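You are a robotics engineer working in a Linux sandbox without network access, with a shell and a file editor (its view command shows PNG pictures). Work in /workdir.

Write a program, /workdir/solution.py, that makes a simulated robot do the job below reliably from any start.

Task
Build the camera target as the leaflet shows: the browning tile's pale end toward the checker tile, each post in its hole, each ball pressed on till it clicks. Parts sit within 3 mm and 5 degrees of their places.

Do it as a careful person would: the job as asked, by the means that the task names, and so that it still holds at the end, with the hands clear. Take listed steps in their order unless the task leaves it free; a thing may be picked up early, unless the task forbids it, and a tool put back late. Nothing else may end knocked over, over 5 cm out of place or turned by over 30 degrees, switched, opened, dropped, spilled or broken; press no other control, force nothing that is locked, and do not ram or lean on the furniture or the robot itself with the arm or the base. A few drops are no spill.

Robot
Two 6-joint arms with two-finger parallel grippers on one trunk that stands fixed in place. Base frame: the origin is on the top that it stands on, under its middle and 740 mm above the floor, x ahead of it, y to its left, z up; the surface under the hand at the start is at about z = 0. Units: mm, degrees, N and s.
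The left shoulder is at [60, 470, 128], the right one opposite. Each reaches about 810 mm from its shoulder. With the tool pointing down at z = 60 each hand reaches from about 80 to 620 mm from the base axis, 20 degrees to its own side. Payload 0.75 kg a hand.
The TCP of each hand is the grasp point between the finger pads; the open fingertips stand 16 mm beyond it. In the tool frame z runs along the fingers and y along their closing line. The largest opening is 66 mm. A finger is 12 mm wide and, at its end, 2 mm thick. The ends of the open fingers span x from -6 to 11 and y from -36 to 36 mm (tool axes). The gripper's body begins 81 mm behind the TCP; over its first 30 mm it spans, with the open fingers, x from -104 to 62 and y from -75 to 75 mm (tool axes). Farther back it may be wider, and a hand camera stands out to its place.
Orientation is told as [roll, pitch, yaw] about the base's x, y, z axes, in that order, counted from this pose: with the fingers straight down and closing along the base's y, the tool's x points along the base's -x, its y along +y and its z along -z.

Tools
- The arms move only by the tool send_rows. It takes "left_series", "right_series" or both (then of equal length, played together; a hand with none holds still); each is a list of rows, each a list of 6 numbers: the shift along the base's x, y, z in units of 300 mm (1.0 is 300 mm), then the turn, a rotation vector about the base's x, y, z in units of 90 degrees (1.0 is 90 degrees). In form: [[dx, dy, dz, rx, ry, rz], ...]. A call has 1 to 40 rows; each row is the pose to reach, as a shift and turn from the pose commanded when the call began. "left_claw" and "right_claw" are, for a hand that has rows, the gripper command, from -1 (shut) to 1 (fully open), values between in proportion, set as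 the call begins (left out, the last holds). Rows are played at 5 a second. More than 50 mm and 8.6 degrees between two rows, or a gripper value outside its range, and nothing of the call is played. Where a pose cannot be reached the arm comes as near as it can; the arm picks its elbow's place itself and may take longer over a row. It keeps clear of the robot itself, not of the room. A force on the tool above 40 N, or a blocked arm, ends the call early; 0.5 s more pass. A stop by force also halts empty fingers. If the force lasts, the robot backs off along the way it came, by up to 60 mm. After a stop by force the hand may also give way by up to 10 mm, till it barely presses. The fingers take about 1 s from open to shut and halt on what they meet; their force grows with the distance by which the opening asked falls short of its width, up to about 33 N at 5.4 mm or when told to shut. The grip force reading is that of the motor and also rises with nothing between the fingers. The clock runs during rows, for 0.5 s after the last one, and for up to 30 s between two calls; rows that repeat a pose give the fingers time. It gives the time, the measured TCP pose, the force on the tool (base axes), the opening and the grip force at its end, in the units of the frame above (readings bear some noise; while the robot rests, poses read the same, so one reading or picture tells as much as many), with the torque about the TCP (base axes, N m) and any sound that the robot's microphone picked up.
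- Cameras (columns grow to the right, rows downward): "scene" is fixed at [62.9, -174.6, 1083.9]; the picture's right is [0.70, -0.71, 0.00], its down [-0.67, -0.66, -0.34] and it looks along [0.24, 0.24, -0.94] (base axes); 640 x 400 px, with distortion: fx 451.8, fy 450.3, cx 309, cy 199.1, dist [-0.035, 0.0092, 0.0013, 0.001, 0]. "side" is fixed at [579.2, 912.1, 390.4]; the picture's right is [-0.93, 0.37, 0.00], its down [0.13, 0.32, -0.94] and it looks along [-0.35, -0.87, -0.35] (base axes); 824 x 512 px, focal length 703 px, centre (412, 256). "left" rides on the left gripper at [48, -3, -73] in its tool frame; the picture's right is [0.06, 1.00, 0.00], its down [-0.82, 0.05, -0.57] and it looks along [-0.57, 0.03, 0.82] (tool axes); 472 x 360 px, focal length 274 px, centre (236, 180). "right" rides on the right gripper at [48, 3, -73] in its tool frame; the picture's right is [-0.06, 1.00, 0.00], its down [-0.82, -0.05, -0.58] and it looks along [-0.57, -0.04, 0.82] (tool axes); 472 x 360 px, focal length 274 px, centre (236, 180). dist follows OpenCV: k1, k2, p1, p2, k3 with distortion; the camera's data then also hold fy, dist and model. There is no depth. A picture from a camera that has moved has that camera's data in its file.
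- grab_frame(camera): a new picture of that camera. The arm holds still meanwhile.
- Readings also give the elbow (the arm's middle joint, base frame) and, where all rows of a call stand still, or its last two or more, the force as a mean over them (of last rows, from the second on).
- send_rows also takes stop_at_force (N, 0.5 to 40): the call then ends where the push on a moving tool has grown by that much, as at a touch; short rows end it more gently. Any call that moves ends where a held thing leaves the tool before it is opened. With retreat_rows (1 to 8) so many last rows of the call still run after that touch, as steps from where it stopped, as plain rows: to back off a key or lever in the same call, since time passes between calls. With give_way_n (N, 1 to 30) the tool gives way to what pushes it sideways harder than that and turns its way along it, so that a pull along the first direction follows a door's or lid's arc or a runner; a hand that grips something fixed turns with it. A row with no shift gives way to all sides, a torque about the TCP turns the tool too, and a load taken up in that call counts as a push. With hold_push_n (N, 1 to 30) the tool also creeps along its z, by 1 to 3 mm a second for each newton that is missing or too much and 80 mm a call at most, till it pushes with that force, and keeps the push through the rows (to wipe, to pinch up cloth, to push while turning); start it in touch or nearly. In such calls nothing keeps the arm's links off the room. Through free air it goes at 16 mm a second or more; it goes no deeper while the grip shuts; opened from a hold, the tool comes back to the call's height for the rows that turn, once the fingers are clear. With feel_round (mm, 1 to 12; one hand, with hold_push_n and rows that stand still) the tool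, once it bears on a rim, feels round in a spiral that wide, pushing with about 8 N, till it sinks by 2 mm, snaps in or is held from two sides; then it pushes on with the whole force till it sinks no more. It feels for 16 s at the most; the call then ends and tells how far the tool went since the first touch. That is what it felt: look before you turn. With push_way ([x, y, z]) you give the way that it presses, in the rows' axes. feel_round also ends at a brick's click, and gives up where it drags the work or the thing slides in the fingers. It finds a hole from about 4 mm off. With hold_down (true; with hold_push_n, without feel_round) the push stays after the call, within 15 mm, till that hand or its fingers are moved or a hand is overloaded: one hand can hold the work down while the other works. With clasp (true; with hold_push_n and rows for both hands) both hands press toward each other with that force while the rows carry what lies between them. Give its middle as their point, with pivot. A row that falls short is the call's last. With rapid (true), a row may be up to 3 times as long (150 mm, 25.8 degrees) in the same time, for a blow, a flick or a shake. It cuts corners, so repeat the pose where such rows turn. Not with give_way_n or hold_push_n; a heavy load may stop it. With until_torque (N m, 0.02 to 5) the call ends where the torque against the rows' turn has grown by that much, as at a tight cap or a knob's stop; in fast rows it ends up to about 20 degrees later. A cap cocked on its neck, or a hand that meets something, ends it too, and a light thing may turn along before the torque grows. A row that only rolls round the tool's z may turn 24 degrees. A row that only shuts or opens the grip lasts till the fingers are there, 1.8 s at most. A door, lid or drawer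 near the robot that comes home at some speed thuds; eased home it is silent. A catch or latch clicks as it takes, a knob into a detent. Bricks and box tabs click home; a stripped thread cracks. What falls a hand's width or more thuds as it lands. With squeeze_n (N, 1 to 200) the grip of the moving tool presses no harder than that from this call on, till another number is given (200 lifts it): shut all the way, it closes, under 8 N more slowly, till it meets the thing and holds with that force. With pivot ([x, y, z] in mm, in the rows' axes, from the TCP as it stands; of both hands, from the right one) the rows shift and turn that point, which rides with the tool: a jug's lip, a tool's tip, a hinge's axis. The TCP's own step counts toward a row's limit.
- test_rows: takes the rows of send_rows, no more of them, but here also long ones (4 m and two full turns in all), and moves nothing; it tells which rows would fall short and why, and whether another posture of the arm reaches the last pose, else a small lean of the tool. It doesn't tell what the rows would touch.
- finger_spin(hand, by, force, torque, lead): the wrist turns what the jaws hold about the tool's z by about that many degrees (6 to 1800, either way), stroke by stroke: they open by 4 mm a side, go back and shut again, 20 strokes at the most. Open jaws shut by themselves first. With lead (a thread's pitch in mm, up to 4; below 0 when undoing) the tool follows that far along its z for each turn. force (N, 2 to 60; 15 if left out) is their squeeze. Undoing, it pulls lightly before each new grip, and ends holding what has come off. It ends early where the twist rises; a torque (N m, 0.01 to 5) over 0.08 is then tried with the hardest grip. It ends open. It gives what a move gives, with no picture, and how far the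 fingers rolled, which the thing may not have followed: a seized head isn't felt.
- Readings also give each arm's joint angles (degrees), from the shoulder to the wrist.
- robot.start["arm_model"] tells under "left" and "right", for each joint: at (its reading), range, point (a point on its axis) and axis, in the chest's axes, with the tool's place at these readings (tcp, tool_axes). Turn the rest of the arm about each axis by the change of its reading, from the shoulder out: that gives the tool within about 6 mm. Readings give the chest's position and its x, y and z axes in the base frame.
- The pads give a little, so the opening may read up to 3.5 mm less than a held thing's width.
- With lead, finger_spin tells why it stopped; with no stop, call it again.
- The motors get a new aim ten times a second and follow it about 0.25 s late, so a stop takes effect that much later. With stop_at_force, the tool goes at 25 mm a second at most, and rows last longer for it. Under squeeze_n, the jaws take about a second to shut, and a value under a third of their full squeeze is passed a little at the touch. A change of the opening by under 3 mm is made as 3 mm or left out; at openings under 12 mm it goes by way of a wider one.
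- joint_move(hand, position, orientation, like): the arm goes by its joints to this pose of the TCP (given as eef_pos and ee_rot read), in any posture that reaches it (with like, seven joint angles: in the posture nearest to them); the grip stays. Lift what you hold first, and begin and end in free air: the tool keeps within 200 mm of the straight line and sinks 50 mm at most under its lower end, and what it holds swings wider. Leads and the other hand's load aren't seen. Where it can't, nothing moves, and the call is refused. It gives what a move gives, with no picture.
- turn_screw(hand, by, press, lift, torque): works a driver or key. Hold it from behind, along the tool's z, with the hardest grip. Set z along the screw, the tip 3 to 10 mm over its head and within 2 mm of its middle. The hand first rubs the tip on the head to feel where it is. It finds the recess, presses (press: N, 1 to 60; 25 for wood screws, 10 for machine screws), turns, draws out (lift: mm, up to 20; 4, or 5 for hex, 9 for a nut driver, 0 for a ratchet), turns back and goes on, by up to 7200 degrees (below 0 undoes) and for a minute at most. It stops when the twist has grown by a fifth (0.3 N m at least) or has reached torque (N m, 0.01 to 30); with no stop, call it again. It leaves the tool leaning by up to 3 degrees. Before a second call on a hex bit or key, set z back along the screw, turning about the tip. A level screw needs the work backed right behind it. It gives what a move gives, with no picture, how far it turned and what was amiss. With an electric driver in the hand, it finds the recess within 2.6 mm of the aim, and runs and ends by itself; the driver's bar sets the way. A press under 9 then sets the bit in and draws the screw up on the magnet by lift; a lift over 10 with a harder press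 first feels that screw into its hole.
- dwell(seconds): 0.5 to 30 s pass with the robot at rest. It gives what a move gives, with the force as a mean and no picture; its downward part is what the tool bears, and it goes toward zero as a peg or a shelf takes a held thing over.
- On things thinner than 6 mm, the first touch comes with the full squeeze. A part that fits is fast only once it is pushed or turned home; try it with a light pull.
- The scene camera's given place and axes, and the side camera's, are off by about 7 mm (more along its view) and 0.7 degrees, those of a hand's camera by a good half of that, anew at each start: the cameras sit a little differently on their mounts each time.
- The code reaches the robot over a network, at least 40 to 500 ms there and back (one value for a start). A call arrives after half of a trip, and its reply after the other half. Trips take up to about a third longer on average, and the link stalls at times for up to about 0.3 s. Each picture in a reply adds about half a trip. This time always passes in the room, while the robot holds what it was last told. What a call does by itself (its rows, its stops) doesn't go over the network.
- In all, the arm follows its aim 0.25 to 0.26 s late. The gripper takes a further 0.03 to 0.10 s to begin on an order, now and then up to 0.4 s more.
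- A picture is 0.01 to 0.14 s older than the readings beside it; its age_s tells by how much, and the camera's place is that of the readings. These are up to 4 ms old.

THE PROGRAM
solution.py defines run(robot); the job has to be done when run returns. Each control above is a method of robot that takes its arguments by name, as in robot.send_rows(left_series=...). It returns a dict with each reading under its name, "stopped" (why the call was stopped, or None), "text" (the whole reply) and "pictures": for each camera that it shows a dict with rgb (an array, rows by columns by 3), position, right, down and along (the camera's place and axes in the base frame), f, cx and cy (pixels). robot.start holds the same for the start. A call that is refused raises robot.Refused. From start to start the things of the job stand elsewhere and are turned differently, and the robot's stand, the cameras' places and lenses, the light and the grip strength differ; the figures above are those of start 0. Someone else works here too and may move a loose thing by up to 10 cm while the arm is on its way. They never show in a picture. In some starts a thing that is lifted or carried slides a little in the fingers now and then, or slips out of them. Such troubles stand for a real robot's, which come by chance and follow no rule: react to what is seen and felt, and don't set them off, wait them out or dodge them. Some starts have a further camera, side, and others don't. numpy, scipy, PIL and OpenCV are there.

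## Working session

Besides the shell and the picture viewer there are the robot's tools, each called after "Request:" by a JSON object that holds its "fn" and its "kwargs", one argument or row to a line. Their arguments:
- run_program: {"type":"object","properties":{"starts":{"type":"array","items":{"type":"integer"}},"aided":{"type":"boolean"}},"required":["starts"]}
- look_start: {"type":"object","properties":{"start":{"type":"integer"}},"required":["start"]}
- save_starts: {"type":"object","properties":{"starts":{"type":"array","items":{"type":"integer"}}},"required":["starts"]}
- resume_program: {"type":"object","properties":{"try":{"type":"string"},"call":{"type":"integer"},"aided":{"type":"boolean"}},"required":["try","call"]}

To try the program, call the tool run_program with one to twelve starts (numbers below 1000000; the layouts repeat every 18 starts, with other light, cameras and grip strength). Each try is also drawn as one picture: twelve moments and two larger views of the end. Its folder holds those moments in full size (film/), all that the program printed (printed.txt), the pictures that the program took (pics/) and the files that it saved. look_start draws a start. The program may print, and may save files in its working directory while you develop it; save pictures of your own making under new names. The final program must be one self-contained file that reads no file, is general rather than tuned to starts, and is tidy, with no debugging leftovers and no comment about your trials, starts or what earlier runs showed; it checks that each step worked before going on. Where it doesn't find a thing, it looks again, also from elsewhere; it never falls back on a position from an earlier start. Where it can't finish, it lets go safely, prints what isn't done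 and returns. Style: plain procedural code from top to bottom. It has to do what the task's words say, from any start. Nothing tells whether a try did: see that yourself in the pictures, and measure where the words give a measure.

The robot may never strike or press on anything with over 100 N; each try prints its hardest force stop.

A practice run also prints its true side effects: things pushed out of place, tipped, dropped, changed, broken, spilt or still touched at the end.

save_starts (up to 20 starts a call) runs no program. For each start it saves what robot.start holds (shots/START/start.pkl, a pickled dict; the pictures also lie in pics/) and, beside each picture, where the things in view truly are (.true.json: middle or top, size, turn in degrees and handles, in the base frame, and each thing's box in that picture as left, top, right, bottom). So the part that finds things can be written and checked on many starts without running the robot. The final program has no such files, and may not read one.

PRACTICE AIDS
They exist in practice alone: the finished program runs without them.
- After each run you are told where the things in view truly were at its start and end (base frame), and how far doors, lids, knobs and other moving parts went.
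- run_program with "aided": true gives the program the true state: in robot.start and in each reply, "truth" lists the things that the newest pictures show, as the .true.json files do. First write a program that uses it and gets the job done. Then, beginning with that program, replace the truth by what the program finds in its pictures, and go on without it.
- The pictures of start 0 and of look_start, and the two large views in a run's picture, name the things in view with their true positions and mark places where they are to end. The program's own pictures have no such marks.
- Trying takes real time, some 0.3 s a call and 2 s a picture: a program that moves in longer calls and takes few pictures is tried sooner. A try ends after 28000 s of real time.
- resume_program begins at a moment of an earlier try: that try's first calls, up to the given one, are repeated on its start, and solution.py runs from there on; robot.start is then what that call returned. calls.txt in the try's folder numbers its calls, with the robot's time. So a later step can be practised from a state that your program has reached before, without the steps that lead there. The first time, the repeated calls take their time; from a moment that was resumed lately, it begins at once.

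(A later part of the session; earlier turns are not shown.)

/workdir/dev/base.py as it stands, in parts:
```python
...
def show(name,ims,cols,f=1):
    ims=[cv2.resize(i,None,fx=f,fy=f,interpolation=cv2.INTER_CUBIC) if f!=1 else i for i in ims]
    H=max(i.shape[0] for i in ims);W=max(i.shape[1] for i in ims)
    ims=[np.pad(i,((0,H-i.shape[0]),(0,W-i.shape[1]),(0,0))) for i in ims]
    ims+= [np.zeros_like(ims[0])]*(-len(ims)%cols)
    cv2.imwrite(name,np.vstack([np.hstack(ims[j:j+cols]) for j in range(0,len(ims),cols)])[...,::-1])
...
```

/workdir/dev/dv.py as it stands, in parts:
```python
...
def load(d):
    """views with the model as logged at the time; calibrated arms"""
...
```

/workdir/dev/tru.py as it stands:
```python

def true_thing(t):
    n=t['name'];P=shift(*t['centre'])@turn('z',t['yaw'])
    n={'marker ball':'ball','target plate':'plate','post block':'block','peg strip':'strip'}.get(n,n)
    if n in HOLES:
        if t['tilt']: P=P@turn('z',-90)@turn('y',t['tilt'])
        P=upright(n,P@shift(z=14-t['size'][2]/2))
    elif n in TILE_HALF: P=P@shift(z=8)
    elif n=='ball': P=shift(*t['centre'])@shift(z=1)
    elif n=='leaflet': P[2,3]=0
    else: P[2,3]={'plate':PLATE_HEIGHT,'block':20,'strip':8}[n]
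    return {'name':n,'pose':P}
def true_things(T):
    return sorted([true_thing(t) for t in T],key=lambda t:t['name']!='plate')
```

View /workdir/tmp/a.png

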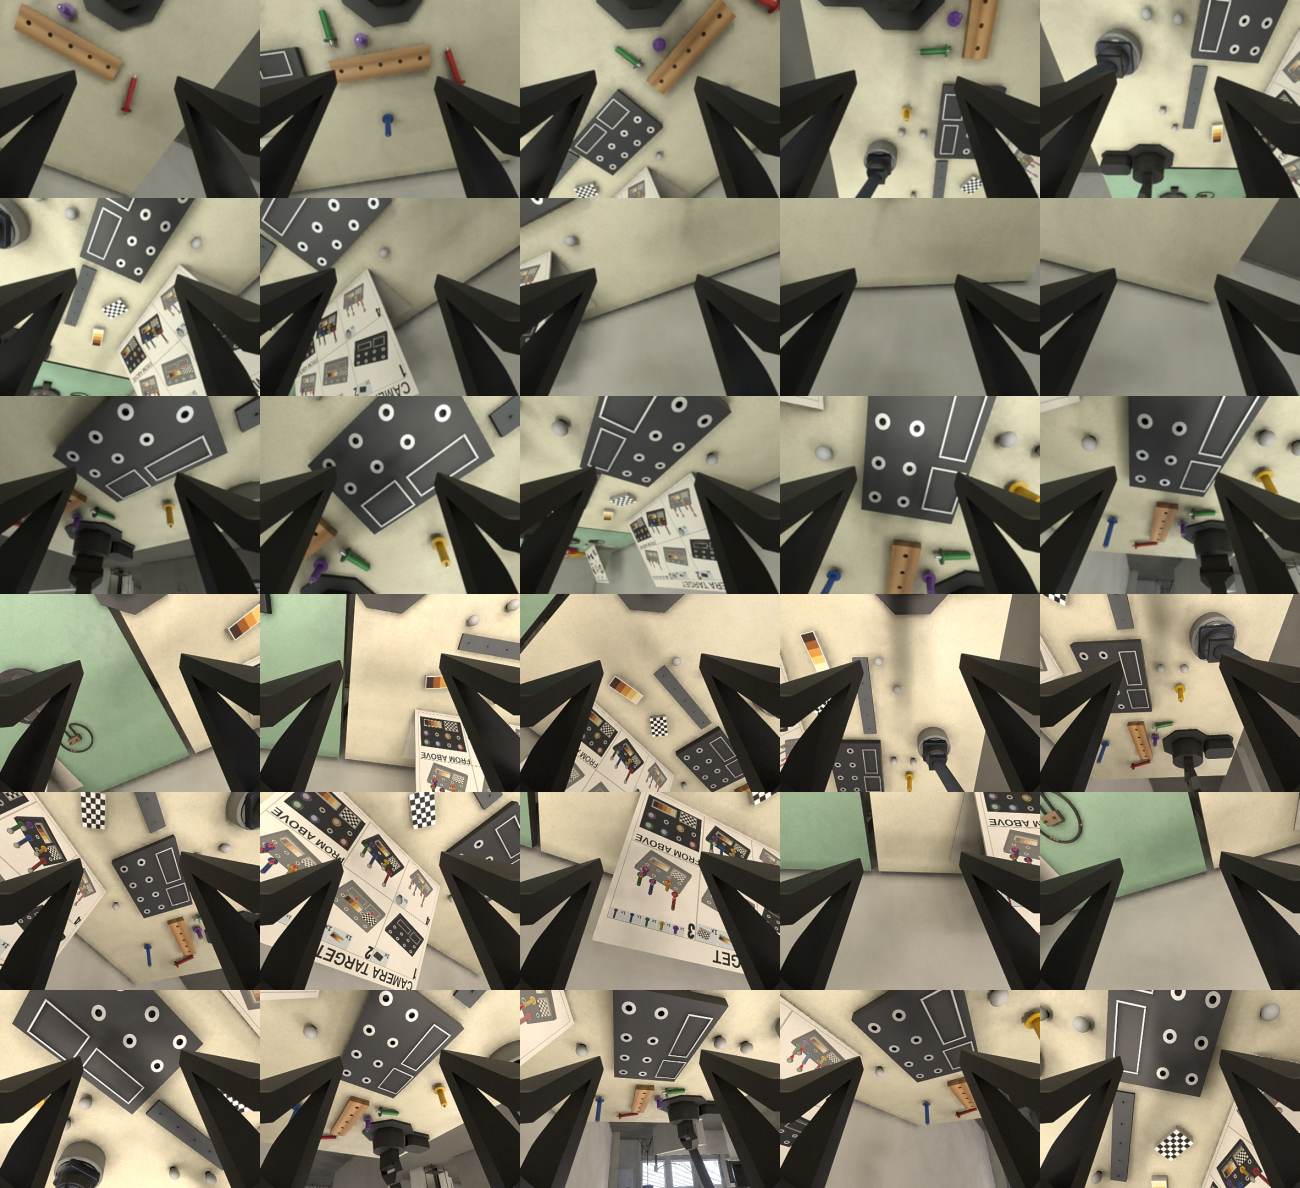

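```bash
cd /workdir && cat > tmp/s2.py <<'E'
import sys;sys.path.insert(0,'dev')
from dv import *
L,arms,V=load('runs/012_start8')
print(len(V))
for v in V[-3:]: print(v['n'],[(t['name'],t['centre'],t['tilt'],t['yaw']) for t in v['truth'] if t['tilt']])
L,arms,V2=load('runs/014_start8')
show('tmp/a.png',[np.uint8(v['rgb']) for v in (V[-2],V[-5],V[-7],V2[-6],V2[-4],V2[-1])],3)
e=[e for e in L if e['k']=='send_rows'][-1]['r'];print(e['text'][:1500])
E
python tmp/s2.py; cat runs/014_start8/calls.txt | tail -3
```

```text
126
508 [('checker tile', [279.0, -60.0, 32.0], 5, 5.0), ('green post', [388.0, 108.0, 24.0], 118, -124.0), ('yellow post', [300.0, 20.0, 34.0], 100, 13.0), ('marker ball', [259.0, 66.0, 33.0], 81, -67.0), ('marker ball', [496.0, 69.0, 11.0], 74, -50.0), ('marker ball', [239.0, 48.0, 142.0], 1, -123.0)]
525 [('checker tile', [279.0, -60.0, 32.0], 5, 5.0), ('green post', [388.0, 108.0, 24.0], 118, -124.0), ('yellow post', [300.0, 20.0, 34.0], 100, 12.0), ('marker ball', [259.0, 66.0, 33.0], 82, -68.0), ('marker ball', [496.0, 69.0, 11.0], 74, -50.0), ('marker ball', [238.0, 48.0, 131.0], 1, -123.0)]
529 [('checker tile', [279.0, -60.0, 32.0], 5, 5.0), ('green post', [388.0, 108.0, 24.0], 118, -124.0), ('yellow post', [300.0, 20.0, 34.0], 100, 12.0), ('marker ball', [259.0, 66.0, 33.0], 82, -68.0), ('marker ball', [496.0, 69.0, 11.0], 74, -50.0)]
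clock: 666.5
left_eef_pos: [289.8, 469.9, 324.2]
left_ee_rot: [0.1, 1.5, 0.1]
left_force: [0.3, 0.8, 0.5]
left_ft_torque: [-0.01, 0.03, -0.01]
left_grip_width: 28.5
left_grasp_force: 0.1
left_joint angles: [0.1, -20.6, 0.0, 92.3, -0.1, 109.9, 0.2]
left_elbow: [10.1, 470.0, 430.0]
right_eef_pos: [291.7, -469.7, 325.3]
right_ee_rot: [0.1, 1.7, -0.2]
right_force: [5.3, 1.8, 5.8]
right_ft_torque: [0.05, -0.09, -0.13]
right_grip_width: 35.8
right_grasp_force: 0.1
right_joint angles: [0.0, -20.1, 0.0, 91.7, 0.1, 110.1, 0.2]
right_elbow: [13.1, -470.0, 430.0]
right joints allow a turn about the tool's z of: [170.0, -170.0]
chest position: [0.1, 0.0, 127.9]
chest axes: [[1.0, 0.0, 0.0], [0.0, 1.0, 0.0], [0.0, 0.0, 1.0]]
392 661.4 s send_rows
393 661.6 s grab_frame
394 666.5 s send_rows
```

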